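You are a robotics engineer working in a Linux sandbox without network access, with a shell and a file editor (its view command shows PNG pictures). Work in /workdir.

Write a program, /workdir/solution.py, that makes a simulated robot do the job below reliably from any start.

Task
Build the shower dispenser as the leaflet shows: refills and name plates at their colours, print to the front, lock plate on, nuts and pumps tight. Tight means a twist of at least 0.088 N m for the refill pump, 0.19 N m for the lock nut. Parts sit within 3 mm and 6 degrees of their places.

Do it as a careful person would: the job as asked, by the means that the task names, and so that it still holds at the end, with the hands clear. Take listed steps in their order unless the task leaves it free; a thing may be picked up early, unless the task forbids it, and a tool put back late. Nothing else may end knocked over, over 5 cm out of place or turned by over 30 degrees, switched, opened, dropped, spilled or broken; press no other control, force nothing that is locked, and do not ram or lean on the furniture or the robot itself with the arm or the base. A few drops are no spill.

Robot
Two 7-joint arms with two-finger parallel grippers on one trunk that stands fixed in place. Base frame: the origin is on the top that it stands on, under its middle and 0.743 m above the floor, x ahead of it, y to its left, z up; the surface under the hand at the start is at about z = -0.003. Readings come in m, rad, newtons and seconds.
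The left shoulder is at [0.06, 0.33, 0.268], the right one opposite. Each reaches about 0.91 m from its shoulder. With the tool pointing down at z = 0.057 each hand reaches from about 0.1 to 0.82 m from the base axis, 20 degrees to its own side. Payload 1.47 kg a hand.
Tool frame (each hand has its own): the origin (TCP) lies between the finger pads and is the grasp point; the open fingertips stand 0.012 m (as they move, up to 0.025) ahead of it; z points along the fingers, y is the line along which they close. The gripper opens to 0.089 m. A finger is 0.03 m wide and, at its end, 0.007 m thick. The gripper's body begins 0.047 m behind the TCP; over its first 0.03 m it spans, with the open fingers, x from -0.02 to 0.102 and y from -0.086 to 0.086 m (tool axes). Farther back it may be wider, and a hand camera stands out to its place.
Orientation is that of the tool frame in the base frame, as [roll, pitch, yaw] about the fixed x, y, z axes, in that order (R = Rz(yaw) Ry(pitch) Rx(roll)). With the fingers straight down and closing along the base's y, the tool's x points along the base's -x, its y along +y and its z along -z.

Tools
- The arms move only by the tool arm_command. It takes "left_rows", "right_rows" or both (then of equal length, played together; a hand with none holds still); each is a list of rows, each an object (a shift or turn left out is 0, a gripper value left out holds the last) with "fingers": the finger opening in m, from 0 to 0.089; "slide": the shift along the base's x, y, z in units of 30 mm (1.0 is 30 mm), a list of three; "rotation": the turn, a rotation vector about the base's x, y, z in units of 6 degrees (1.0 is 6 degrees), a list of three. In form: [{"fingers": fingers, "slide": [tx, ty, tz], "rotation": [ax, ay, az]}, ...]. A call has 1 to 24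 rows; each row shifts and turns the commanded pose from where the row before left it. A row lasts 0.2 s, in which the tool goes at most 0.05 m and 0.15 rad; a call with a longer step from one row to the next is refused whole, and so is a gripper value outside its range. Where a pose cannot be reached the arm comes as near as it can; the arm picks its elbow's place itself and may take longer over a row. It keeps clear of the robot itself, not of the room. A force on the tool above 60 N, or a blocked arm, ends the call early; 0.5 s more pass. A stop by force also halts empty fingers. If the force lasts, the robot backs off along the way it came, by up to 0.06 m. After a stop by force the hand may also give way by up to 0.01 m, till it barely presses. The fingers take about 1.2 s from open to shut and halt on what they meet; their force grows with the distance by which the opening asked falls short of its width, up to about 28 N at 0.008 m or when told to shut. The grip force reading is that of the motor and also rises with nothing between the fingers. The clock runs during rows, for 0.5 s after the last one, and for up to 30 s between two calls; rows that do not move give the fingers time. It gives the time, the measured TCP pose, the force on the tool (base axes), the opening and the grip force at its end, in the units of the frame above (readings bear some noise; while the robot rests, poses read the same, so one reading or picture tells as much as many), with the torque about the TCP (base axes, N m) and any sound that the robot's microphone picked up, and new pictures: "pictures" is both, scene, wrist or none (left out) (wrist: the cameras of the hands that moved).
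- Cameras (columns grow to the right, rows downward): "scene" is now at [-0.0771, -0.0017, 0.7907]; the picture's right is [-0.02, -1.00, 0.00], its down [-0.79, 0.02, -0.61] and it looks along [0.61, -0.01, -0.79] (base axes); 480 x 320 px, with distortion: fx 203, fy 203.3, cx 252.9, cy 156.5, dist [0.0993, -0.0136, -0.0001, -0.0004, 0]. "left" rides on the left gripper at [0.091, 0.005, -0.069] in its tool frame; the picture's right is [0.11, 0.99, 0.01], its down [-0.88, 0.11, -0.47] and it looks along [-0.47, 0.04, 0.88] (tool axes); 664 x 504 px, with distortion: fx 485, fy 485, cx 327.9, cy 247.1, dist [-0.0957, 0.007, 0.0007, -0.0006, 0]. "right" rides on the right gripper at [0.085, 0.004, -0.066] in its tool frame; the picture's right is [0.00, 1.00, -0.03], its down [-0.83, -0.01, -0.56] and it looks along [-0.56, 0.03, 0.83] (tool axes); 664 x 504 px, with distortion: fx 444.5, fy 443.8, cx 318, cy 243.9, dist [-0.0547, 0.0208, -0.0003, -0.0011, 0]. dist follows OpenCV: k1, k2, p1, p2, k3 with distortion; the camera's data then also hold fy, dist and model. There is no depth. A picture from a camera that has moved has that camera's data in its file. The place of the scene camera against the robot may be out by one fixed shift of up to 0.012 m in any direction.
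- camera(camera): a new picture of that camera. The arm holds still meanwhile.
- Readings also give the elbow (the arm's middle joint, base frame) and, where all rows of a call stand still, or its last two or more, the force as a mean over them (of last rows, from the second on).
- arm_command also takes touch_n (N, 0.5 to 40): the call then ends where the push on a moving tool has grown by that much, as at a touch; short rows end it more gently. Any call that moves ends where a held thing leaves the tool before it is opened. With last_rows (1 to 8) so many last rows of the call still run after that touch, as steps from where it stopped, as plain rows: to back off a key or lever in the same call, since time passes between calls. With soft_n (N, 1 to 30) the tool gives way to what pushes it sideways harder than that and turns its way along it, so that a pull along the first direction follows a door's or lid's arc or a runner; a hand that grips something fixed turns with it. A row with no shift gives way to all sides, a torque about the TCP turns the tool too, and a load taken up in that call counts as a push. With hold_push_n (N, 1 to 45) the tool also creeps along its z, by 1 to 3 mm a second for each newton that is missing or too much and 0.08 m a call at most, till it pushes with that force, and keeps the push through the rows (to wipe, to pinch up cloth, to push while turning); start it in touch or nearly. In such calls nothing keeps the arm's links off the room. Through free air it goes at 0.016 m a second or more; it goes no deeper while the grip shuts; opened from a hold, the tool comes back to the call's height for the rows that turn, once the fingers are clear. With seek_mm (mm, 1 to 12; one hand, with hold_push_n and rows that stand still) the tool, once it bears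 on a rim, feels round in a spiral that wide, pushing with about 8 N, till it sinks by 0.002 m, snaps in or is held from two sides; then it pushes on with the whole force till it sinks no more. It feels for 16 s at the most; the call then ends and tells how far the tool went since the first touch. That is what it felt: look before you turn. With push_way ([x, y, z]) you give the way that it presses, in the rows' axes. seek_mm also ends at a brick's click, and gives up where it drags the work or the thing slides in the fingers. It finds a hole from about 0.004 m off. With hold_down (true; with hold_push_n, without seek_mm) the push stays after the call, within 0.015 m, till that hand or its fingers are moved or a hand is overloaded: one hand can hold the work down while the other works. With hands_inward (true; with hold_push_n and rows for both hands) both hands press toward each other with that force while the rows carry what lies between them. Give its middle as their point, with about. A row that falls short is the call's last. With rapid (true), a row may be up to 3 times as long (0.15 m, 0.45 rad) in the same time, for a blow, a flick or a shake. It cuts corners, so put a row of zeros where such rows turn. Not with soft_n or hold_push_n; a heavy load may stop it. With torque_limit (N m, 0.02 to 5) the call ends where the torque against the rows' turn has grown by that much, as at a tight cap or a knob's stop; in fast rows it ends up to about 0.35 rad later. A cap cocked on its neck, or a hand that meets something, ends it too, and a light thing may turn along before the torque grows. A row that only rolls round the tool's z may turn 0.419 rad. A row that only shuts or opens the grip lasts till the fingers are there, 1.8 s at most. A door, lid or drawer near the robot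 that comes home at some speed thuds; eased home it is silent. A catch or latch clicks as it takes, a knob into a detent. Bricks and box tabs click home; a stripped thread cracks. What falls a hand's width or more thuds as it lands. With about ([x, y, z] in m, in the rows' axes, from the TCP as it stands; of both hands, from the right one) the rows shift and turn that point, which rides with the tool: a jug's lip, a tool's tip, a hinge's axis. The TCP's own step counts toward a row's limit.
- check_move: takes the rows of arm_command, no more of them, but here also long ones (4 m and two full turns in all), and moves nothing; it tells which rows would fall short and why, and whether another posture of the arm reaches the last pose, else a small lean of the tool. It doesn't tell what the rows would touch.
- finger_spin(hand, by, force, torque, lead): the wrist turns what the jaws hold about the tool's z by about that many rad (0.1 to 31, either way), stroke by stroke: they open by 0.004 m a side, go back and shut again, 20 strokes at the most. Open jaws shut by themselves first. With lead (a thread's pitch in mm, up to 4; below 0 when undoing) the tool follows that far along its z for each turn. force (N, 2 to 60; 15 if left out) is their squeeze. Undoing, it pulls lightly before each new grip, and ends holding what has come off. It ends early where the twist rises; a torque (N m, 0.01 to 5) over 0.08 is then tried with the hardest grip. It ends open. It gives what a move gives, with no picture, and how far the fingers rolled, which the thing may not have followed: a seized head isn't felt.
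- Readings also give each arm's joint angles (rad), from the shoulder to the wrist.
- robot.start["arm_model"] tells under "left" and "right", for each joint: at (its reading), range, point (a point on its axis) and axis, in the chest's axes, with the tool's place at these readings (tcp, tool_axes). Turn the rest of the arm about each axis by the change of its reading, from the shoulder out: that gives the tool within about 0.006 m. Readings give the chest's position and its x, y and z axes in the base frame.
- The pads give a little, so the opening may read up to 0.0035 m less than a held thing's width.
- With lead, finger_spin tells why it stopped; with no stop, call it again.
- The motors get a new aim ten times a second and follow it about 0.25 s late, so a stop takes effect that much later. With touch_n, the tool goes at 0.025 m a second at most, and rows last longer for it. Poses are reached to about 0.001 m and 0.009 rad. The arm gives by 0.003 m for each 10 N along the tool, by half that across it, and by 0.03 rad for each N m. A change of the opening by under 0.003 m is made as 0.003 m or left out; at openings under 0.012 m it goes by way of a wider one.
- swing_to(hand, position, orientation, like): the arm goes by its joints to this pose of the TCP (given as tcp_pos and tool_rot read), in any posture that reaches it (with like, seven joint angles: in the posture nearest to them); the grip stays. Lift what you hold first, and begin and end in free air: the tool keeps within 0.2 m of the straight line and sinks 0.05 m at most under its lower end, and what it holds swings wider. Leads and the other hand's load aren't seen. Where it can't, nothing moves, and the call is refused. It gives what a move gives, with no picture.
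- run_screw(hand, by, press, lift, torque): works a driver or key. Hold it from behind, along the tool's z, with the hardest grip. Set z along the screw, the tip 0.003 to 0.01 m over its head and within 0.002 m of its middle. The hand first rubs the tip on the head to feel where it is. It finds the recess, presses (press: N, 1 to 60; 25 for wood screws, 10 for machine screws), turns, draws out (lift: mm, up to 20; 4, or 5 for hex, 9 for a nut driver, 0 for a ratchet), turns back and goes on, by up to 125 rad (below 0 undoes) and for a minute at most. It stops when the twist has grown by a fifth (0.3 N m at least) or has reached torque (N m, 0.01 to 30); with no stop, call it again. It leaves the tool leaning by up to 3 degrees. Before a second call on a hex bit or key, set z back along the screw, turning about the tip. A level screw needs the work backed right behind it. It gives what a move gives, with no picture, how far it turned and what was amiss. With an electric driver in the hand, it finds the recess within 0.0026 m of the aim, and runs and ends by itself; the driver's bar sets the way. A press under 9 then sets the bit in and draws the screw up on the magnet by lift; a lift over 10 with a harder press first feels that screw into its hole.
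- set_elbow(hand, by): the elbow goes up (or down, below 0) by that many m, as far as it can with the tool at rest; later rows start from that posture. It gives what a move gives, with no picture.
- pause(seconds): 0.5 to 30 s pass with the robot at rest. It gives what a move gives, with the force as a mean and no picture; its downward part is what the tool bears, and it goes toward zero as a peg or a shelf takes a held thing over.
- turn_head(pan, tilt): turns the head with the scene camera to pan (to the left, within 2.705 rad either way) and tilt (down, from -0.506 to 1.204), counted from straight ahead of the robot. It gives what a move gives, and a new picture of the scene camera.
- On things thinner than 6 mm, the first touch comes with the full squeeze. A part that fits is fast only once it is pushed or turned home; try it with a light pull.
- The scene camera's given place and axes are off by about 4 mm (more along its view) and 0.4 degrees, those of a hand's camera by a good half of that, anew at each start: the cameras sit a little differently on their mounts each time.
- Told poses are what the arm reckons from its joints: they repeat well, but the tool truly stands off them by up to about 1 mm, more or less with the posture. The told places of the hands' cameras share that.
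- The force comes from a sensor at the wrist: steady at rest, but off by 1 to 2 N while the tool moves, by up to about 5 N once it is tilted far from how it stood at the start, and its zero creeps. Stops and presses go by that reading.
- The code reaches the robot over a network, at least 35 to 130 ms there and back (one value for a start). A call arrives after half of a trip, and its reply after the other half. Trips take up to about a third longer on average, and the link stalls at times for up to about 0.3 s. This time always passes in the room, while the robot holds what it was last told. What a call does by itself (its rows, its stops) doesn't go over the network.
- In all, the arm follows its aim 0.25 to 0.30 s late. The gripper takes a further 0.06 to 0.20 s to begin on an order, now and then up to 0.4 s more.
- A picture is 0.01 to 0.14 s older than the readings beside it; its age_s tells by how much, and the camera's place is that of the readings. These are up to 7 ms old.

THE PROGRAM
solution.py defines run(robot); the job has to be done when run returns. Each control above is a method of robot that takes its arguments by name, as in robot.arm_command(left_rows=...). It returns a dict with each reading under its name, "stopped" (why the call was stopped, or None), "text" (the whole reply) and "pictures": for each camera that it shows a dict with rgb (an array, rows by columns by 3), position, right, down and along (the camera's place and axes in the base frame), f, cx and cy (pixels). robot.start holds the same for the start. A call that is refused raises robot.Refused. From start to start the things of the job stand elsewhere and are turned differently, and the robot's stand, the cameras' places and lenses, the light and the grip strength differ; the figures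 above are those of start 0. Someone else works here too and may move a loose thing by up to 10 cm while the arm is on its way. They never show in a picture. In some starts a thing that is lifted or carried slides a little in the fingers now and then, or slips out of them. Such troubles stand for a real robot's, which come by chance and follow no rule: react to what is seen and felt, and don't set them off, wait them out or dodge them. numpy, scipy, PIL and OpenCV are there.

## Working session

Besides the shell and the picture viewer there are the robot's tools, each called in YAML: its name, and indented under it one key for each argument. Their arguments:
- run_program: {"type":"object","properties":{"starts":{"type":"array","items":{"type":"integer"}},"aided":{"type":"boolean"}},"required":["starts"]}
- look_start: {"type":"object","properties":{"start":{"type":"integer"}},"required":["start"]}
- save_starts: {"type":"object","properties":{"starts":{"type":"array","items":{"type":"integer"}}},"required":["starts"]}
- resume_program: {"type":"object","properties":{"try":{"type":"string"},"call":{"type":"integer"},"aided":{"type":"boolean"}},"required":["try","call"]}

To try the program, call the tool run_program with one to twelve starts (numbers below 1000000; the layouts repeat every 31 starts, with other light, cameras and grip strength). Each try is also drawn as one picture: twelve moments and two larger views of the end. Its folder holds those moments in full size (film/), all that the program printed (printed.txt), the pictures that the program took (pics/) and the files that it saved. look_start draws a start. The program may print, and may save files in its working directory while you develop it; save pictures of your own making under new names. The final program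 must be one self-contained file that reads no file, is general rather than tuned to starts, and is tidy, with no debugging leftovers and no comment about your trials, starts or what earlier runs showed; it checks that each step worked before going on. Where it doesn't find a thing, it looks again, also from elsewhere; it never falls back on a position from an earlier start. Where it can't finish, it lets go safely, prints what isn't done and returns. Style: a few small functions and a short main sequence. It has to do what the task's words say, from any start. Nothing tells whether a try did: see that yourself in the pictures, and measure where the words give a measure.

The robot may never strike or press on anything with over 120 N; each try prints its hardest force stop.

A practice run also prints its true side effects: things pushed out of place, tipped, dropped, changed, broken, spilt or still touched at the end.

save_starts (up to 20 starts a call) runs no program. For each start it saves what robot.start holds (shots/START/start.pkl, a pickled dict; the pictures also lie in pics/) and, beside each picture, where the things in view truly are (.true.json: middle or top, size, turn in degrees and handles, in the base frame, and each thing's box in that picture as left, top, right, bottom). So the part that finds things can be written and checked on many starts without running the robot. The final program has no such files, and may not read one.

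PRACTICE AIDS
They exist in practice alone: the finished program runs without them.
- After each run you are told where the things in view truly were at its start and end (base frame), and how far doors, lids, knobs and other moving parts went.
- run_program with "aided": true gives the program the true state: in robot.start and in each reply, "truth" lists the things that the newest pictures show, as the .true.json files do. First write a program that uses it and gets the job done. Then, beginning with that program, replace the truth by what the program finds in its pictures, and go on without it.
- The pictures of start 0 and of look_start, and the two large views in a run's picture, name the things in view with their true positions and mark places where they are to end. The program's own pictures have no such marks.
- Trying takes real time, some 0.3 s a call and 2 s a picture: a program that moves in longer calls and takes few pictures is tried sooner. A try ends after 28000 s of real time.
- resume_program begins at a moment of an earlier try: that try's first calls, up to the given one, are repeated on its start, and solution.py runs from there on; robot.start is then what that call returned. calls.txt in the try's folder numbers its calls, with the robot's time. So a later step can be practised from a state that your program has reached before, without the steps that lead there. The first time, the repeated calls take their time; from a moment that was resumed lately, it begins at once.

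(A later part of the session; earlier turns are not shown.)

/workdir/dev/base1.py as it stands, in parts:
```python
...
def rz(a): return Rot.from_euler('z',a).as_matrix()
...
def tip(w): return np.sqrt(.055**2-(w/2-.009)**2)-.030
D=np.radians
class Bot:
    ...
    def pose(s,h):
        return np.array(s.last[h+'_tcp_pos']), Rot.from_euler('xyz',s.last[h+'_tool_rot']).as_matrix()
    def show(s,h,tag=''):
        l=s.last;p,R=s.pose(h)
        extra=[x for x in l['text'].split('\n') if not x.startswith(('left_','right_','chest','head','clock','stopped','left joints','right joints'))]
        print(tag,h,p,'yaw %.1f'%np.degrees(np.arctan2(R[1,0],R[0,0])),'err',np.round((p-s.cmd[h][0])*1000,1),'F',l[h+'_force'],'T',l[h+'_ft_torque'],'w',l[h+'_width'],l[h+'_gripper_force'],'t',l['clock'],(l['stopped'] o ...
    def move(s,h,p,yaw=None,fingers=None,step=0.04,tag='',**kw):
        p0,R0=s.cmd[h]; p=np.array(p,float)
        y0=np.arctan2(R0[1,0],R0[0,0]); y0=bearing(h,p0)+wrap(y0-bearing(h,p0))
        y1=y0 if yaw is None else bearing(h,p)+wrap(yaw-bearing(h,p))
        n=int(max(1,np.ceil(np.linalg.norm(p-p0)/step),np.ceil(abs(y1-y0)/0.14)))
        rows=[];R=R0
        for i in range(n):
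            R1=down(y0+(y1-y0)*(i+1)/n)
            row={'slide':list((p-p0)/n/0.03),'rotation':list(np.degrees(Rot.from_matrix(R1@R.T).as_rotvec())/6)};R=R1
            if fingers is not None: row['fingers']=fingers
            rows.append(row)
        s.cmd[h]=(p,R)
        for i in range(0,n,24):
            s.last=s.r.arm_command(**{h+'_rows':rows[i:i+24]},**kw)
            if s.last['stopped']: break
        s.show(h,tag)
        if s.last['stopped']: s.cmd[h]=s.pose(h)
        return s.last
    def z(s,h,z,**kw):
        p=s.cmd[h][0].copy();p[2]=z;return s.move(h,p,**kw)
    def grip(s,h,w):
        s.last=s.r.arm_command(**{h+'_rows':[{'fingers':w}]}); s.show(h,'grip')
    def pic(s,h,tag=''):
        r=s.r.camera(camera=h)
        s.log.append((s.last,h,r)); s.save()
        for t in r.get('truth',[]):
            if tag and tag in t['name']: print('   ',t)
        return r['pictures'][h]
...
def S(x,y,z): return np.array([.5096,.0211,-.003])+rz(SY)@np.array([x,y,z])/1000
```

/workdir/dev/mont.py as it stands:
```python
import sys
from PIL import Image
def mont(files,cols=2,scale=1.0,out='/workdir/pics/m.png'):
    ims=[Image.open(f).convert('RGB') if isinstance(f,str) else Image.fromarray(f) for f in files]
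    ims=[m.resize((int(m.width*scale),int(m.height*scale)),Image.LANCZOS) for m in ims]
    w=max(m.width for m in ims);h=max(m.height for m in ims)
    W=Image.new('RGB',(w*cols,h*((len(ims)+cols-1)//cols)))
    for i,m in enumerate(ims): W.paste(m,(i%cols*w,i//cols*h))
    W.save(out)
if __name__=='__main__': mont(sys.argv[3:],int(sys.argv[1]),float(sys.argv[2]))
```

View /workdir/pics/m.png

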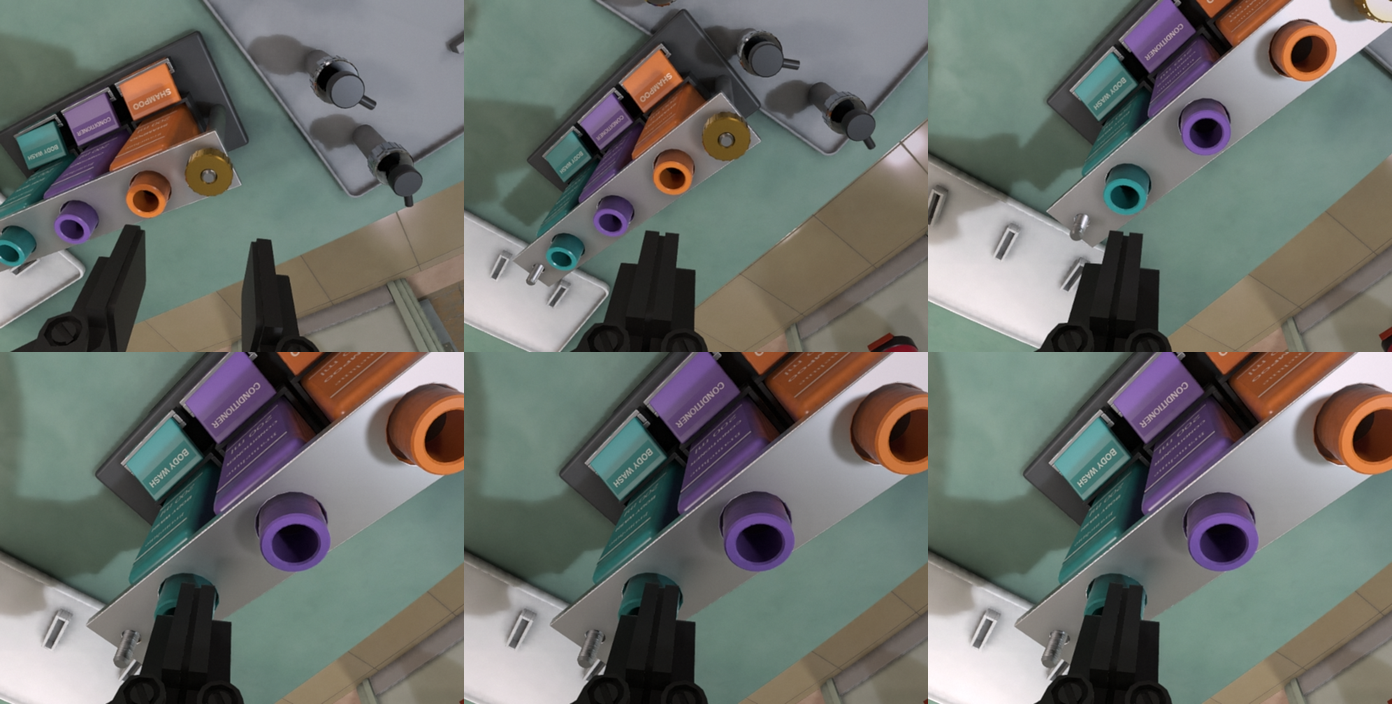

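```bash
cd /workdir; python3 - <<'E'
import pickle
for run in ('012','013'):
    L=pickle.load(open(f'runs/{run}_start0/log.pkl','rb'))
    for t,h,r in L[:7 if run=='012' else 3]: print(t['left_joint angles'],t['left_elbow'],t['left_tool_rot'])
print(L[0][0]['text']);print(list(L[0][0].keys()))
E
grep "^ left" runs/013_start0/printed.txt | head -3 | cut -c1-400
```

```text
[0.583, 0.271, 0.019, 1.778, -0.007, 1.091, -1.168] [0.1669, 0.2579, 0.536] [-3.14, 0.0, -1.773]
[0.538, 0.124, -0.422, 1.986, 0.061, 1.044, 1.656] [0.1429, 0.3061, 0.5529] [3.141, 0.002, 1.569]
[0.583, 0.222, -0.164, 1.97, 0.042, 0.951, 0.4] [0.1599, 0.274, 0.5429] [-3.141, -0.003, 0.0]
[0.581, 0.236, -0.162, 1.988, 0.045, 0.92, 0.398] [0.1638, 0.2721, 0.541] [-3.14, -0.002, 0.002]
[0.166, 0.251, 0.281, 1.976, -0.087, 0.932, -2.655] [0.178, 0.2961, 0.5389] [3.138, -0.005, 3.14]
[0.07, 0.257, 0.38, 1.984, -0.113, 0.922, -2.634] [0.1799, 0.3019, 0.5391] [-3.138, -0.002, -3.14]
[0.016, 0.262, 0.438, 1.988, -0.136, 0.916, -2.611] [0.1812, 0.3058, 0.5391] [-3.138, 0.002, -3.135]
[-0.578, 0.494, 1.126, 1.97, -0.532, 1.012, -3.061] [0.2194, 0.377, 0.5151] [3.14, 0.0, 2.423]
[-0.73, 0.496, 1.361, 1.855, -0.522, 1.22, -3.063] [0.2049, 0.391, 0.5211] [3.14, 0.002, 2.423]
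[-0.744, 1.147, 1.833, 1.772, -1.1, 1.712, -3.06] [0.2869, 0.4702, 0.4009] [3.14, 0.007, 2.103]
clock: 298.1
left_tcp_pos: [0.5277, 0.1174, 0.1437]
left_tool_rot: [3.14, 0.0, 2.423]
left_force: [0.3, 0.4, 0.4]
left_mean force: [-0.06, 0.37, 0.43]
left_ft_torque: [-0.01, 0.04, 0.02]
left_width: 0.0387
left_gripper_force: 0.1
left_joint angles: [-0.578, 0.494, 1.126, 1.97, -0.532, 1.012, -3.061]
left_elbow: [0.2194, 0.377, 0.5151]
right_tcp_pos: [0.4211, -0.3496, 0.2999]
right_tool_rot: [3.136, 0.0, 2.09]
right_force: [-0.3, -0.3, 0.4]
right_mean force: [-0.33, -0.26, 0.34]
right_ft_torque: [0.06, -0.06, 0.0]
right_width: 0.0472
right_gripper_force: 0.2
right_joint angles: [-0.037, -0.403, -0.016, 2.229, -0.003, 1.311, -2.14]
right_elbow: [-0.006, -0.328, 0.5581]
chest position: [0.0, -0.0, 0.2681]
chest axes: [[1.0, 0.0, 0.0], [0.0, 1.0, 0.0], [0.0, 0.0, 1.0]]
head pan, tilt: [-0.021, 0.913]
fingers rolled: 16.406
strokes: 6
['stopped', 'text', 'clock', 'left_tcp_pos', 'left_tool_rot', 'left_force', 'left_mean force', 'left_ft_torque', 'left_width', 'left_gripper_force', 'left_joint angles', 'left_elbow', 'right_tcp_pos', 'right_tool_rot', 'right_force', 'right_mean force', 'right_ft_torque', 'right_width', 'right_gripper_force', 'right_joint angles', 'right_elbow', 'chest position', 'chest axes', 'head pan, tilt', 'fingers rolled', 'strokes', 'truth', 'pictures']
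 left [0.5277 0.1171 0.22  ] yaw 138.8 err [ 0.  -0.3  0. ] F [0.3, 0.0, 0.0] T [-0.01, 0.06, 0.0] w 0.0387 0.0 t 299.4  []
 left [0.5282 0.1304 0.2209] yaw 120.6 err [-13.5 -76.7   0.9] F [-0.4, 0.1, 0.3] T [-0.02, -0.05, 0.0] w 0.0449 0.2 t 300.9 stopped in row 4 (left hand): the arm was blocked (upper arm on something outside); the commanded po ['left hand out of reach, approached as far as the arm can: row 4 (row 4: joint 7 at its end (1 is at the shoulder); short by 0.006 m and 0.14 rad)', 'the left upper arm lean
 left [0.5282 0.1301 0.1372] yaw 120.5 err [ 0.  -0.3 55.5] F [-0.1, 0.8, 2.0] T [-0.08, 0.03, 0.01] w 0.0449 0.3 t 302.3 stopped in row 4 (left hand): the force on the tool passed its limit at 60 N (the readings are from  ['the left upper arm leant on something, up to 14 N', 'hardest press of base, trunk or arm so far: 42 N', 'stops so far: 2, the hardest at 60 N']
```

```bash
cd /workdir; cat >> dev/base1.py <<'E'
def roll(b,h,ang,rate=0.4,dz=0,**kw):
    n=int(np.ceil(abs(ang)/rate)); row={'rotation':[0,0,np.degrees(ang/n)/6],'slide':[0,0,dz/n/0.03]}
    p,R=b.cmd[h]; b.cmd[h]=(p+[0,0,dz],rz(ang)@R)
    b.last=b.r.arm_command(**{h+'_rows':[row]*n},**kw); b.show(h,'roll'); print('      ',b.last[h+'_joint angles'])
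    if b.last['stopped']: b.cmd[h]=b.pose(h)
    return b.last['stopped']
E
cat dev/base1.py > solution.py; cat >> solution.py <<'E'
def run(robot):
    b=Bot(robot);h='left'
    b.grip(h,0.031)
    for i in range(6):
        roll(b,h,2.4-b.last['left_joint angles'][6])
        b.grip(h,0.024)
        if roll(b,h,-4.8,rate=0.25,dz=-0.00095,torque_limit=0.08): break
        b.grip(h,0.031)
    b.pic(h,'nut')
    b.grip(h,0.031)
    roll(b,h,2.0-b.last['left_joint angles'][6])
    b.grip(h,0)
    for i in range(22):
        roll(b,h,-0.05,rate=0.025)
        if i%7==0: b.pic(h,'n')
    b.grip(h,0.031)
    b.pic(h,'n')
E
```

```text
(no output)
```

resume_program:
  try: "runs/012_start0"
  call: 108
  aided: true

```text
start 0: the program ran to its end; ended at 320 s after 48 calls; force stops 0; side effects: the hand isn't clear of triple bottle0; picture: runs/014_start0/film.png
truly, at the start (base frame, m): dispenser stand middle [0.497, 0.024, 0.064], turned -102.0 degrees; shampoo refill middle [0.453, -0.269, 0.06], turned 56.0 degrees; shampoo plate middle [0.529, -0.191, 0.016], turned -89.0 degrees; conditioner refill middle [0.539, -0.302, 0.06], turned -58.0 degrees; conditioner plate middle [0.475, -0.184, 0.016], turned 89.0 degrees; body wash refill middle [0.375, -0.295, 0.06], turned 3.0 degrees; body wash plate middle [0.368, -0.192, 0.016], turned -91.0 degrees; lock plate middle [0.533, 0.33, 0.015], turned -13.0 degrees; lock nut middle [0.553, 0.265, 0.008], turned 67.0 degrees; lock nut middle [0.49, 0.285, 0.008], turned 121.0 degrees; refill pump middle [0.629, 0.214, 0.049], turned 78.0 degrees; refill pump middle [0.545, 0.209, 0.049], turned 118.0 degrees; refill pump middle [0.462, 0.204, 0.049], turned 112.0 degrees; shower dispenser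 leaflet middle [0.198, 0.042, 0.129], turned 85.0 degrees; bottle tray middle [0.467, -0.236, 0.004], turned 92.0 degrees; pump tray middle [0.538, 0.267, 0.031], turned 93.0 degrees
truly, at the end (base frame, m): dispenser stand middle [0.496, 0.024, 0.064], turned -101.0 degrees; shampoo refill middle [0.521, 0.075, 0.069], turned -101.0 degrees; shampoo plate middle [0.48, 0.084, 0.028], turned -101.0 degrees; conditioner refill middle [0.51, 0.021, 0.069], turned -102.0 degrees; conditioner plate middle [0.469, 0.029, 0.028], turned -101.0 degrees; body wash refill middle [0.499, -0.035, 0.069], turned -101.0 degrees; body wash plate middle [0.459, -0.027, 0.028], turned -104.0 degrees; lock plate middle [0.509, 0.021, 0.111], turned -102.0 degrees; lock nut middle [0.529, 0.116, 0.121], turned -35.0 degrees; lock nut middle [0.49, 0.285, 0.008], turned 121.0 degrees; refill pump middle [0.629, 0.214, 0.049], turned 78.0 degrees; refill pump middle [0.545, 0.209, 0.049], turned 118.0 degrees; refill pump middle [0.462, 0.204, 0.049], turned 112.0 degrees; pump tray middle [0.538, 0.267, 0.031], turned 93.0 degrees; yellow t-shirt middle [0.311, -0.46, 0.029], its own corners (two of the hem, then the upper outer ends) [[0.311, -0.381, -0.002], [0.315, -0.453, -0.002], [0.21, -0.503, -0.002], [0.391, -0.41, -0.002]], the middle of its top edge [0.284, -0.542, 0.002], 20% lying open; bottle tray middle [0.466, -0.236, 0.004], turned 92.0 degrees
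9.2 err [0.5 0.5 0.3] F [0.7, -0.6, -0.1] T [-0.03, 0.03, 0.39] w 0.0264 27.8 t 314.0  []
       [0.178, 0.243, 0.265, 1.995, -0.086, 0.908, 0.998]
roll left [0.5287 0.1171 0.146 ] yaw 26.3 err [0.3 0.4 0.3] F [0.0, -0.1, 0.1] T [-0.03, -0.05, 0.4] w 0.0264 27.8 t 315.0  []
       [0.173, 0.241, 0.271, 1.998, -0.087, 0.904, 0.948]
roll left [0.5287 0.117  0.146 ] yaw 23.3 err [0.3 0.3 0.3] F [0.3, -0.2, 0.2] T [0.01, 0.04, 0.29] w 0.0264 27.9 t 316.1  []
       [0.169, 0.241, 0.276, 1.998, -0.089, 0.904, 0.899]
roll left [0.5286 0.117  0.146 ] yaw 20.6 err [0.2 0.3 0.3] F [2.7, -1.1, -0.2] T [0.1, -0.01, 0.3] w 0.0264 28.2 t 317.1  []
       [0.164, 0.241, 0.281, 2.0, -0.091, 0.902, 0.852]
roll left [0.5285 0.1169 0.146 ] yaw 17.7 err [0.1 0.2 0.3] F [0.1, -0.3, 0.4] T [0.07, 0.02, 0.26] w 0.0264 28.1 t 318.2  []
       [0.159, 0.241, 0.286, 2.0, -0.093, 0.901, 0.801]
    {'name': 'dispenser stand', 'centre': [0.496, 0.024, 0.064], 'size': [0.222, 0.108, 0.134], 'yaw': -101.0, 'tilt': 0, 'foot_top_z': [-0.003, 0.13]}
    {'name': 'conditioner refill', 'centre': [0.51, 0.021, 0.069], 'size': [0.045, 0.045, 0.118], 'yaw': -102.0, 'tilt': 0, 'foot_top_z': [0.01, 0.128]}
    {'name': 'conditioner plate', 'centre': [0.469, 0.029, 0.028], 'size': [0.043, 0.005, 0.031], 'yaw': -101.0, 'tilt': 72, 'foot_top_z': [0.02, 0.035]}
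    {'name': 'lock nut', 'centre': [0.529, 0.116, 0.121], 'size': [0.027, 0.027, 0.015], 'yaw': -35.0, 'tilt': 0, 'foot_top_z': [0.114, 0.128]}
    {'name': 'lock nut', 'centre': [0.49, 0.285, 0.008], 'size': [0.027, 0.027, 0.015], 'yaw': 121.0, 'tilt': 0, 'foot_top_z': [0.001, 0.015]}
grip left [0.5284 0.1169 0.1459] yaw 17.0 err [0.  0.2 0.2] F [-0.2, 0.1, 0.0] T [-0.03, -0.03, 0.01] w 0.0312 0.0 t 319.4  []
    {'name': 'dispenser stand', 'centre': [0.496, 0.024, 0.064], 'size': [0.222, 0.108, 0.134], 'yaw': -101.0, 'tilt': 0, 'foot_top_z': [-0.003, 0.13]}
    {'name': 'conditioner refill', 'centre': [0.51, 0.021, 0.069], 'size': [0.045, 0.045, 0.118], 'yaw': -102.0, 'tilt': 0, 'foot_top_z': [0.01, 0.128]}
    {'name': 'conditioner plate', 'centre': [0.469, 0.029, 0.028], 'size': [0.043, 0.005, 0.031], 'yaw': -101.0, 'tilt': 72, 'foot_top_z': [0.02, 0.035]}
    {'name': 'lock nut', 'centre': [0.529, 0.116, 0.121], 'size': [0.027, 0.027, 0.015], 'yaw': -35.0, 'tilt': 0, 'foot_top_z': [0.114, 0.128]}
    {'name': 'lock nut', 'centre': [0.49, 0.285, 0.008], 'size': [0.027, 0.027, 0.015], 'yaw': 121.0, 'tilt': 0, 'foot_top_z': [0.001, 0.015]}
```

```bash
cd /workdir; d=$(ls -d runs/* | tail -1); echo $d; grep -E "^roll|'lock nut', 'centre': \[0.5|dispenser stand" $d/printed.txt | cut -c10-150; sed -n '108,135p' $d/calls.txt|paste -s
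```

```text
runs/014_start0
 [0.5286 0.1167 0.1462] yaw 100.7 err [0.2 0.1 0. ] F [-0.4, 0.0, -0.1] T [0.0, -0.06, 0.0] w 0.0308 0.1 t 240.9  []
 [0.5286 0.1167 0.1453] yaw -174.6 err [0.2 0.1 0.1] F [1.2, -0.8, 0.5] T [-0.01, -0.02, -0.01] w 0.0264 17.9 t 250.6  []
 [0.5283 0.1162 0.1466] yaw 102.3 err [-0.1 -0.4  1.4] F [0.0, 0.0, 0.4] T [-0.02, 0.01, 0.0] w 0.0308 0.0 t 256.2  []
 [0.5278 0.1167 0.1456] yaw -172.9 err [-0.6  0.1  1.3] F [-0.5, 0.2, 0.1] T [-0.03, 0.0, -0.02] w 0.0264 17.7 t 263.1  []
 [0.5284 0.117  0.1461] yaw 101.9 err [0.  0.4 1.8] F [-0.1, -0.2, 0.3] T [0.02, 0.0, 0.01] w 0.0304 0.0 t 267.4  []
 [0.5284 0.1167 0.1452] yaw -173.3 err [0.  0.1 1.9] F [0.8, -0.5, 0.1] T [-0.04, -0.07, -0.02] w 0.026 18.1 t 276.8  []
 [0.5285 0.1169 0.1464] yaw 102.2 err [0.1 0.3 3.1] F [-0.1, 0.1, 0.1] T [-0.02, 0.0, 0.01] w 0.0312 0.0 t 281.9  []
 [0.5284 0.1167 0.1457] yaw -153.4 err [0.  0.1 3.3] F [0.6, 0.4, 0.3] T [-0.04, -0.02, -0.08] w 0.0256 17.9 t 288.8 stopped in row 20 (left 
e': 'lock nut', 'centre': [0.529, 0.116, 0.121], 'size': [0.027, 0.027, 0.015], 'yaw': -18.0, 'tilt': 0, 'foot_top_z': [0.114, 0.128]}
 [0.5288 0.1168 0.1464] yaw 80.1 err [0.4 0.1 0.7] F [-0.3, 0.1, 0.1] T [-0.02, -0.03, 0.01] w 0.0312 0.1 t 293.1  []
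 [0.5282 0.1171 0.1461] yaw 77.4 err [-0.2  0.4  0.4] F [-0.1, 0.3, 0.1] T [-0.08, 0.0, 0.19] w 0.0264 28.1 t 295.4  []
e': 'dispenser stand', 'centre': [0.496, 0.024, 0.064], 'size': [0.222, 0.108, 0.134], 'yaw': -101.0, 'tilt': 0, 'foot_top_z': [-0.003, 0.13]
e': 'lock nut', 'centre': [0.529, 0.116, 0.121], 'size': [0.027, 0.027, 0.015], 'yaw': -20.0, 'tilt': 0, 'foot_top_z': [0.114, 0.128]}
 [0.5282 0.1171 0.1461] yaw 74.9 err [-0.2  0.4  0.4] F [0.0, -0.1, 0.2] T [0.0, 0.02, 0.24] w 0.0264 28.8 t 296.6  []
 [0.5282 0.1171 0.1461] yaw 72.2 err [-0.2  0.4  0.4] F [-0.5, 0.2, 0.5] T [-0.05, 0.03, 0.31] w 0.0264 28.3 t 297.6  []
 [0.5282 0.1171 0.1461] yaw 69.2 err [-0.2  0.4  0.4] F [-0.2, -0.3, 1.1] T [0.11, 0.24, 0.35] w 0.0264 27.8 t 298.7  []
 [0.5283 0.1172 0.146 ] yaw 66.8 err [-0.1  0.5  0.3] F [0.3, -0.9, 0.3] T [0.02, 0.02, 0.43] w 0.0264 27.9 t 299.8  []
 [0.5285 0.1175 0.146 ] yaw 63.7 err [0.1 0.8 0.3] F [-1.1, 2.0, 0.9] T [0.0, -0.02, 0.41] w 0.0264 27.6 t 300.9  []
 [0.5283 0.1169 0.146 ] yaw 60.6 err [-0.1  0.2  0.3] F [-0.3, 0.4, 1.0] T [0.12, 0.11, 0.3] w 0.0264 27.8 t 302.0  []
 [0.5281 0.1169 0.146 ] yaw 57.9 err [-0.3  0.2  0.3] F [-0.2, 0.0, 0.2] T [-0.01, -0.02, 0.35] w 0.0264 27.6 t 303.1  []
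e': 'dispenser stand', 'centre': [0.496, 0.024, 0.064], 'size': [0.222, 0.108, 0.134], 'yaw': -101.0, 'tilt': 0, 'foot_top_z': [-0.003, 0.13]
e': 'lock nut', 'centre': [0.529, 0.116, 0.121], 'size': [0.027, 0.027, 0.015], 'yaw': -31.0, 'tilt': 0, 'foot_top_z': [0.114, 0.128]}
 [0.5282 0.117  0.146 ] yaw 54.9 err [-0.2  0.3  0.3] F [-0.3, 0.2, 0.3] T [-0.05, -0.03, 0.35] w 0.0264 28.2 t 304.3  []
 [0.5284 0.1172 0.146 ] yaw 52.2 err [0.  0.5 0.3] F [0.2, 0.2, 0.2] T [-0.04, -0.03, 0.31] w 0.0264 27.9 t 305.4  []
 [0.5285 0.1174 0.146 ] yaw 49.0 err [0.1 0.7 0.3] F [0.6, -0.4, 0.0] T [-0.01, 0.02, 0.25] w 0.026 28.0 t 306.4  []
 [0.5285 0.1172 0.146 ] yaw 46.0 err [0.1 0.5 0.3] F [-1.1, 2.2, 1.0] T [0.0, 0.09, 0.24] w 0.026 28.3 t 307.5  []
 [0.5284 0.1171 0.146 ] yaw 43.5 err [0.  0.4 0.3] F [-0.2, 0.3, -0.1] T [-0.01, 0.0, 0.37] w 0.0256 27.8 t 308.5  []
 [0.5285 0.1172 0.146 ] yaw 40.9 err [0.1 0.5 0.3] F [0.0, 0.3, 0.2] T [-0.05, 0.04, 0.49] w 0.0256 27.6 t 309.6  []
 [0.5286 0.1173 0.146 ] yaw 38.3 err [0.2 0.6 0.3] F [0.1, -0.2, 0.2] T [-0.09, 0.01, 0.52] w 0.026 28.0 t 310.6  []
e': 'dispenser stand', 'centre': [0.496, 0.024, 0.064], 'size': [0.222, 0.108, 0.134], 'yaw': -101.0, 'tilt': 0, 'foot_top_z': [-0.003, 0.13]
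e': 'lock nut', 'centre': [0.529, 0.116, 0.121], 'size': [0.027, 0.027, 0.015], 'yaw': -33.0, 'tilt': 0, 'foot_top_z': [0.114, 0.128]}
 [0.5287 0.1172 0.146 ] yaw 34.9 err [0.3 0.5 0.3] F [-0.5, 1.6, 0.6] T [0.0, -0.02, 0.48] w 0.026 27.7 t 311.8  []
 [0.5285 0.117  0.146 ] yaw 32.3 err [0.1 0.3 0.3] F [-0.4, 0.2, -0.1] T [-0.02, 0.0, 0.48] w 0.0264 27.5 t 312.9  []
 [0.5289 0.1172 0.146 ] yaw 29.2 err [0.5 0.5 0.3] F [0.7, -0.6, -0.1] T [-0.03, 0.03, 0.39] w 0.0264 27.8 t 314.0  []
 [0.5287 0.1171 0.146 ] yaw 26.3 err [0.3 0.4 0.3] F [0.0, -0.1, 0.1] T [-0.03, -0.05, 0.4] w 0.0264 27.8 t 315.0  []
 [0.5287 0.117  0.146 ] yaw 23.3 err [0.3 0.3 0.3] F [0.3, -0.2, 0.2] T [0.01, 0.04, 0.29] w 0.0264 27.9 t 316.1  []
 [0.5286 0.117  0.146 ] yaw 20.6 err [0.2 0.3 0.3] F [2.7, -1.1, -0.2] T [0.1, -0.01, 0.3] w 0.0264 28.2 t 317.1  []
 [0.5285 0.1169 0.146 ] yaw 17.7 err [0.1 0.2 0.3] F [0.1, -0.3, 0.4] T [0.07, 0.02, 0.26] w 0.0264 28.1 t 318.2  []
e': 'dispenser stand', 'centre': [0.496, 0.024, 0.064], 'size': [0.222, 0.108, 0.134], 'yaw': -101.0, 'tilt': 0, 'foot_top_z': [-0.003, 0.13]
e': 'lock nut', 'centre': [0.529, 0.116, 0.121], 'size': [0.027, 0.027, 0.015], 'yaw': -35.0, 'tilt': 0, 'foot_top_z': [0.114, 0.128]}
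e': 'dispenser stand', 'centre': [0.496, 0.024, 0.064], 'size': [0.222, 0.108, 0.134], 'yaw': -101.0, 'tilt': 0, 'foot_top_z': [-0.003, 0.13]
e': 'lock nut', 'centre': [0.529, 0.116, 0.121], 'size': [0.027, 0.027, 0.015], 'yaw': -35.0, 'tilt': 0, 'foot_top_z': [0.114, 0.128]}
108 236.6 s camera	109 237.7 s arm_command	110 240.9 s arm_command	111 242.2 s arm_command	112 250.6 s arm_command	113 252.9 s arm_command	114 256.2 s arm_command	115 257.7 s arm_command	116 263.1 s arm_command	117 264.2 s arm_command	118 267.4 s arm_command	119 268.5 s arm_command	120 276.8 s arm_command	121 278.6 s arm_command	122 281.9 s arm_command	123 283.3 s arm_command	124 288.8 s arm_command	125 288.9 s camera	126 289.9 s arm_command	127 293.1 s arm_command	128 294.3 s arm_command	129 295.4 s arm_command	130 295.5 s camera	131 296.6 s arm_command	132 297.6 s arm_command	133 298.7 s arm_command	134 299.8 s arm_command	135 300.9 s arm_command
```

```bash
cd /workdir; tail -1 runs/014_start0/calls.txt; python3 - <<'E'
s=open('dev/base1.py').read()
s=s.replace("        if s.last['stopped']: s.cmd[h]=s.pose(h)\n        return s.last","        if s.last['stopped']:\n            s.cmd[h]=s.pose(h)\n            assert 'touch_n' in kw\n        return s.last")
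open('dev/base1.py','w').write(s)
E
cat dev/base1.py > solution.py; cat >> solution.py <<'E'
def run(robot):
    b=Bot(robot);h='left'
    b.z(h,0.22)
    b.move(h,[.5417,.2071,.22],D(28),fingers=0.045)
    b.z(h,0.057+tip(.03))
    b.grip(h,0)
    b.z(h,0.17,step=0.01)
    b.z(h,0.24)
    b.pic(h,'refill pump')
    b.move(h,S(0,0,243),D(100))
    b.move(h,S(0,0,136+50+27.5))
    b.pic(h)
    b.move(h,S(0,0,115+27.5),touch_n=3,step=0.004,tag='insert')
    b.pic(h,'refill pump')
    for i in range(10):
        if roll(b,h,-0.5,rate=0.125,dz=-0.0002,torque_limit=0.05): break
    b.pic(h,'refill pump')
    b.grip(h,0.036)
    b.pic(h,'refill pump')
    roll(b,h,1.6,rate=0.1,torque_limit=0.05)
    b.pic(h,'refill pump')
E
```

```text
156 319.5 s camera
```

resume_program:
  try: "runs/014_start0"
  call: 156
  aided: true

```text
start 0: the program ran to its end; ended at 358 s after 27 calls; force stops 0; side effects: triple pump1 is still touched; picture: runs/015_start0/film.png
truly, at the start (base frame, m): dispenser stand middle [0.497, 0.024, 0.064], turned -102.0 degrees; shampoo refill middle [0.453, -0.269, 0.06], turned 56.0 degrees; shampoo plate middle [0.529, -0.191, 0.016], turned -89.0 degrees; conditioner refill middle [0.539, -0.302, 0.06], turned -58.0 degrees; conditioner plate middle [0.475, -0.184, 0.016], turned 89.0 degrees; body wash refill middle [0.375, -0.295, 0.06], turned 3.0 degrees; body wash plate middle [0.368, -0.192, 0.016], turned -91.0 degrees; lock plate middle [0.533, 0.33, 0.015], turned -13.0 degrees; lock nut middle [0.553, 0.265, 0.008], turned 67.0 degrees; lock nut middle [0.49, 0.285, 0.008], turned 121.0 degrees; refill pump middle [0.629, 0.214, 0.049], turned 78.0 degrees; refill pump middle [0.545, 0.209, 0.049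], turned 118.0 degrees; refill pump middle [0.462, 0.204, 0.049], turned 112.0 degrees; shower dispenser leaflet middle [0.198, 0.042, 0.129], turned 85.0 degrees; bottle tray middle [0.467, -0.236, 0.004], turned 92.0 degrees; pump tray middle [0.538, 0.267, 0.031], turned 93.0 degrees
truly, at the end (base frame, m): dispenser stand middle [0.496, 0.024, 0.064], turned -101.0 degrees; shampoo refill middle [0.521, 0.075, 0.069], turned -101.0 degrees; shampoo plate middle [0.48, 0.084, 0.028], turned -101.0 degrees; conditioner refill middle [0.51, 0.02, 0.069], turned -102.0 degrees; conditioner plate middle [0.469, 0.029, 0.028], turned -101.0 degrees; body wash refill middle [0.499, -0.035, 0.069], turned -101.0 degrees; body wash plate middle [0.459, -0.027, 0.028], turned -104.0 degrees; lock plate middle [0.509, 0.021, 0.111], turned -102.0 degrees; lock nut middle [0.529, 0.117, 0.121], turned -35.0 degrees; lock nut middle [0.49, 0.285, 0.008], turned 121.0 degrees; refill pump middle [0.629, 0.214, 0.049], turned 78.0 degrees; refill pump middle [0.507, 0.019, 0.116], turned -57.0 degrees; refill pump middle [0.462, 0.204, 0.049], turned 112.0 degrees; pump tray middle [0.538, 0.267, 0.031], turned 93.0 degrees; bottle tray middle [0.466, -0.236, 0.004], turned 92.0 degrees; shower dispenser leaflet middle [0.198, 0.042, 0.129], turned 85.0 degrees
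7, 3.2] T [-0.02, 0.04, 0.03] w 0.0304 28.3 t 345.4  []
       [-0.044, 0.428, 0.737, 1.836, -0.339, 1.011, -0.426]
roll left [0.5097 0.0212 0.1492] yaw -100.3 err [ 0.7  0.8 -0.2] F [0.8, 2.3, 2.6] T [0.02, 0.02, 0.0] w 0.0304 27.9 t 346.9  []
       [-0.108, 0.456, 0.813, 1.834, -0.387, 1.019, -0.887]
roll left [0.5099 0.0211 0.149 ] yaw -129.1 err [ 0.9  0.7 -0.2] F [0.9, 2.8, 2.6] T [-0.02, 0.08, 0.02] w 0.0304 28.3 t 348.4  []
       [-0.194, 0.503, 0.925, 1.833, -0.468, 1.04, -1.335]
roll left [0.5101 0.0208 0.1487] yaw -157.5 err [ 1.1  0.4 -0.3] F [1.5, 1.1, 2.4] T [0.04, -0.01, 0.02] w 0.0304 28.3 t 349.8  []
       [-0.255, 0.548, 1.009, 1.827, -0.534, 1.063, -1.789]
roll left [0.51   0.0206 0.1485] yaw 173.5 err [ 1.   0.2 -0.3] F [2.7, 1.2, 3.7] T [0.05, 0.1, 0.02] w 0.0304 28.0 t 351.3  []
       [-0.312, 0.602, 1.093, 1.824, -0.607, 1.089, -2.25]
    {'name': 'refill pump', 'centre': [0.629, 0.214, 0.049], 'size': [0.03, 0.037, 0.089], 'yaw': 78.0, 'tilt': 0, 'foot_top_z': [0.004, 0.094]}
    {'name': 'refill pump', 'centre': [0.506, 0.021, 0.116], 'size': [0.03, 0.037, 0.089], 'yaw': -95.0, 'tilt': 0, 'foot_top_z': [0.071, 0.161]}
    {'name': 'refill pump', 'centre': [0.462, 0.204, 0.049], 'size': [0.03, 0.037, 0.089], 'yaw': 112.0, 'tilt': 0, 'foot_top_z': [0.004, 0.094]}
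grip left [0.5099 0.0205 0.1484] yaw 173.8 err [ 0.9  0.1 -0.4] F [0.1, 0.0, 0.2] T [-0.02, 0.03, 0.01] w 0.0356 0.1 t 353.3  []
    {'name': 'refill pump', 'centre': [0.629, 0.214, 0.049], 'size': [0.03, 0.037, 0.089], 'yaw': 78.0, 'tilt': 0, 'foot_top_z': [0.004, 0.094]}
    {'name': 'refill pump', 'centre': [0.506, 0.021, 0.116], 'size': [0.03, 0.037, 0.089], 'yaw': -95.0, 'tilt': 0, 'foot_top_z': [0.071, 0.161]}
    {'name': 'refill pump', 'centre': [0.462, 0.204, 0.049], 'size': [0.03, 0.037, 0.089], 'yaw': 112.0, 'tilt': 0, 'foot_top_z': [0.004, 0.094]}
roll left [0.5092 0.0201 0.147 ] yaw -94.6 err [ 0.2 -0.3 -1.8] F [-0.6, -0.4, 0.7] T [0.0, 0.02, 0.01] w 0.0356 0.4 t 357.3  []
       [-0.079, 0.447, 0.78, 1.84, -0.372, 1.011, -0.794]
    {'name': 'refill pump', 'centre': [0.629, 0.214, 0.049], 'size': [0.03, 0.037, 0.089], 'yaw': 78.0, 'tilt': 0, 'foot_top_z': [0.004, 0.094]}
    {'name': 'refill pump', 'centre': [0.507, 0.019, 0.116], 'size': [0.03, 0.037, 0.089], 'yaw': -57.0, 'tilt': 0, 'foot_top_z': [0.072, 0.161]}
    {'name': 'refill pump', 'centre': [0.462, 0.204, 0.049], 'size': [0.03, 0.037, 0.089], 'yaw': 112.0, 'tilt': 0, 'foot_top_z': [0.004, 0.094]}
```

```bash
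cd /workdir; d=$(ls -d runs/* | tail -1); echo $d; grep -vE "0.629, 0.214|0.462, 0.204|^ left|^       " $d/printed.txt | cut -c1-200 | head -9; tail -22 $d/calls.txt|paste -s; cd $d/pics;  python3 /workdir/dev/mont.py 3 0.7 $(ls *_left.png | tail -6)
```

```text
runs/015_start0
grip left [0.5418 0.2068 0.082 ] yaw 28.0 err [ 0.1 -0.3  0.3] F [0.1, 0.1, -0.3] T [-0.02, 0.02, 0.0] w 0.0304 27.4 t 325.0  []
    {'name': 'refill pump', 'centre': [0.546, 0.209, 0.208], 'size': [0.03, 0.037, 0.089], 'yaw': 119.0, 'tilt': 0, 'foot_top_z': [0.163, 0.252]}
insert left [0.509  0.0204 0.1508] yaw 100.0 err [-0.6 -0.7 11.3] F [0.5, 0.0, 0.8] T [0.02, 0.08, 0.01] w 0.0304 27.3 t 336.5 stopped in row 17 (left hand): the force on the tool changed by as much a
    {'name': 'refill pump', 'centre': [0.509, 0.024, 0.118], 'size': [0.03, 0.037, 0.089], 'yaw': -169.0, 'tilt': 0, 'foot_top_z': [0.074, 0.163]}
roll left [0.5087 0.0203 0.1505] yaw 71.4 err [-0.3 -0.1 -0.1] F [-0.2, 0.2, 0.5] T [0.02, 0.0, 0.01] w 0.0304 28.3 t 338.1  []
roll left [0.5086 0.0204 0.1503] yaw 42.7 err [-0.4  0.  -0.1] F [-2.4, 1.0, 0.7] T [-0.01, 0.05, 0.02] w 0.0304 27.4 t 339.6  []
roll left [0.5087 0.0207 0.1501] yaw 14.1 err [-0.3  0.3 -0.1] F [-2.8, 0.6, 0.8] T [0.04, 0.05, 0.03] w 0.0304 27.8 t 341.1  []
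roll left [0.5088 0.021  0.1498] yaw -14.7 err [-0.2  0.6 -0.2] F [-1.5, 0.5, 2.4] T [0.02, 0.0, 0.02] w 0.0304 27.7 t 342.5  []
roll left [0.509  0.0212 0.1496] yaw -43.3 err [ 0.   0.8 -0.2] F [-1.5, 3.0, 3.3] T [0.02, 0.09, 0.01] w 0.0304 27.6 t 344.0  []
162 328.7 s arm_command	163 328.8 s camera	164 331.3 s arm_command	165 332.3 s arm_command	166 332.4 s camera	167 336.5 s arm_command	168 336.6 s camera	169 338.1 s arm_command	170 339.6 s arm_command	171 341.1 s arm_command	172 342.5 s arm_command	173 344.0 s arm_command	174 345.4 s arm_command	175 346.9 s arm_command	176 348.4 s arm_command	177 349.8 s arm_command	178 351.3 s arm_command	179 351.4 s camera	180 353.3 s arm_command	181 353.4 s camera	182 357.3 s arm_command	183 357.4 s camera
```

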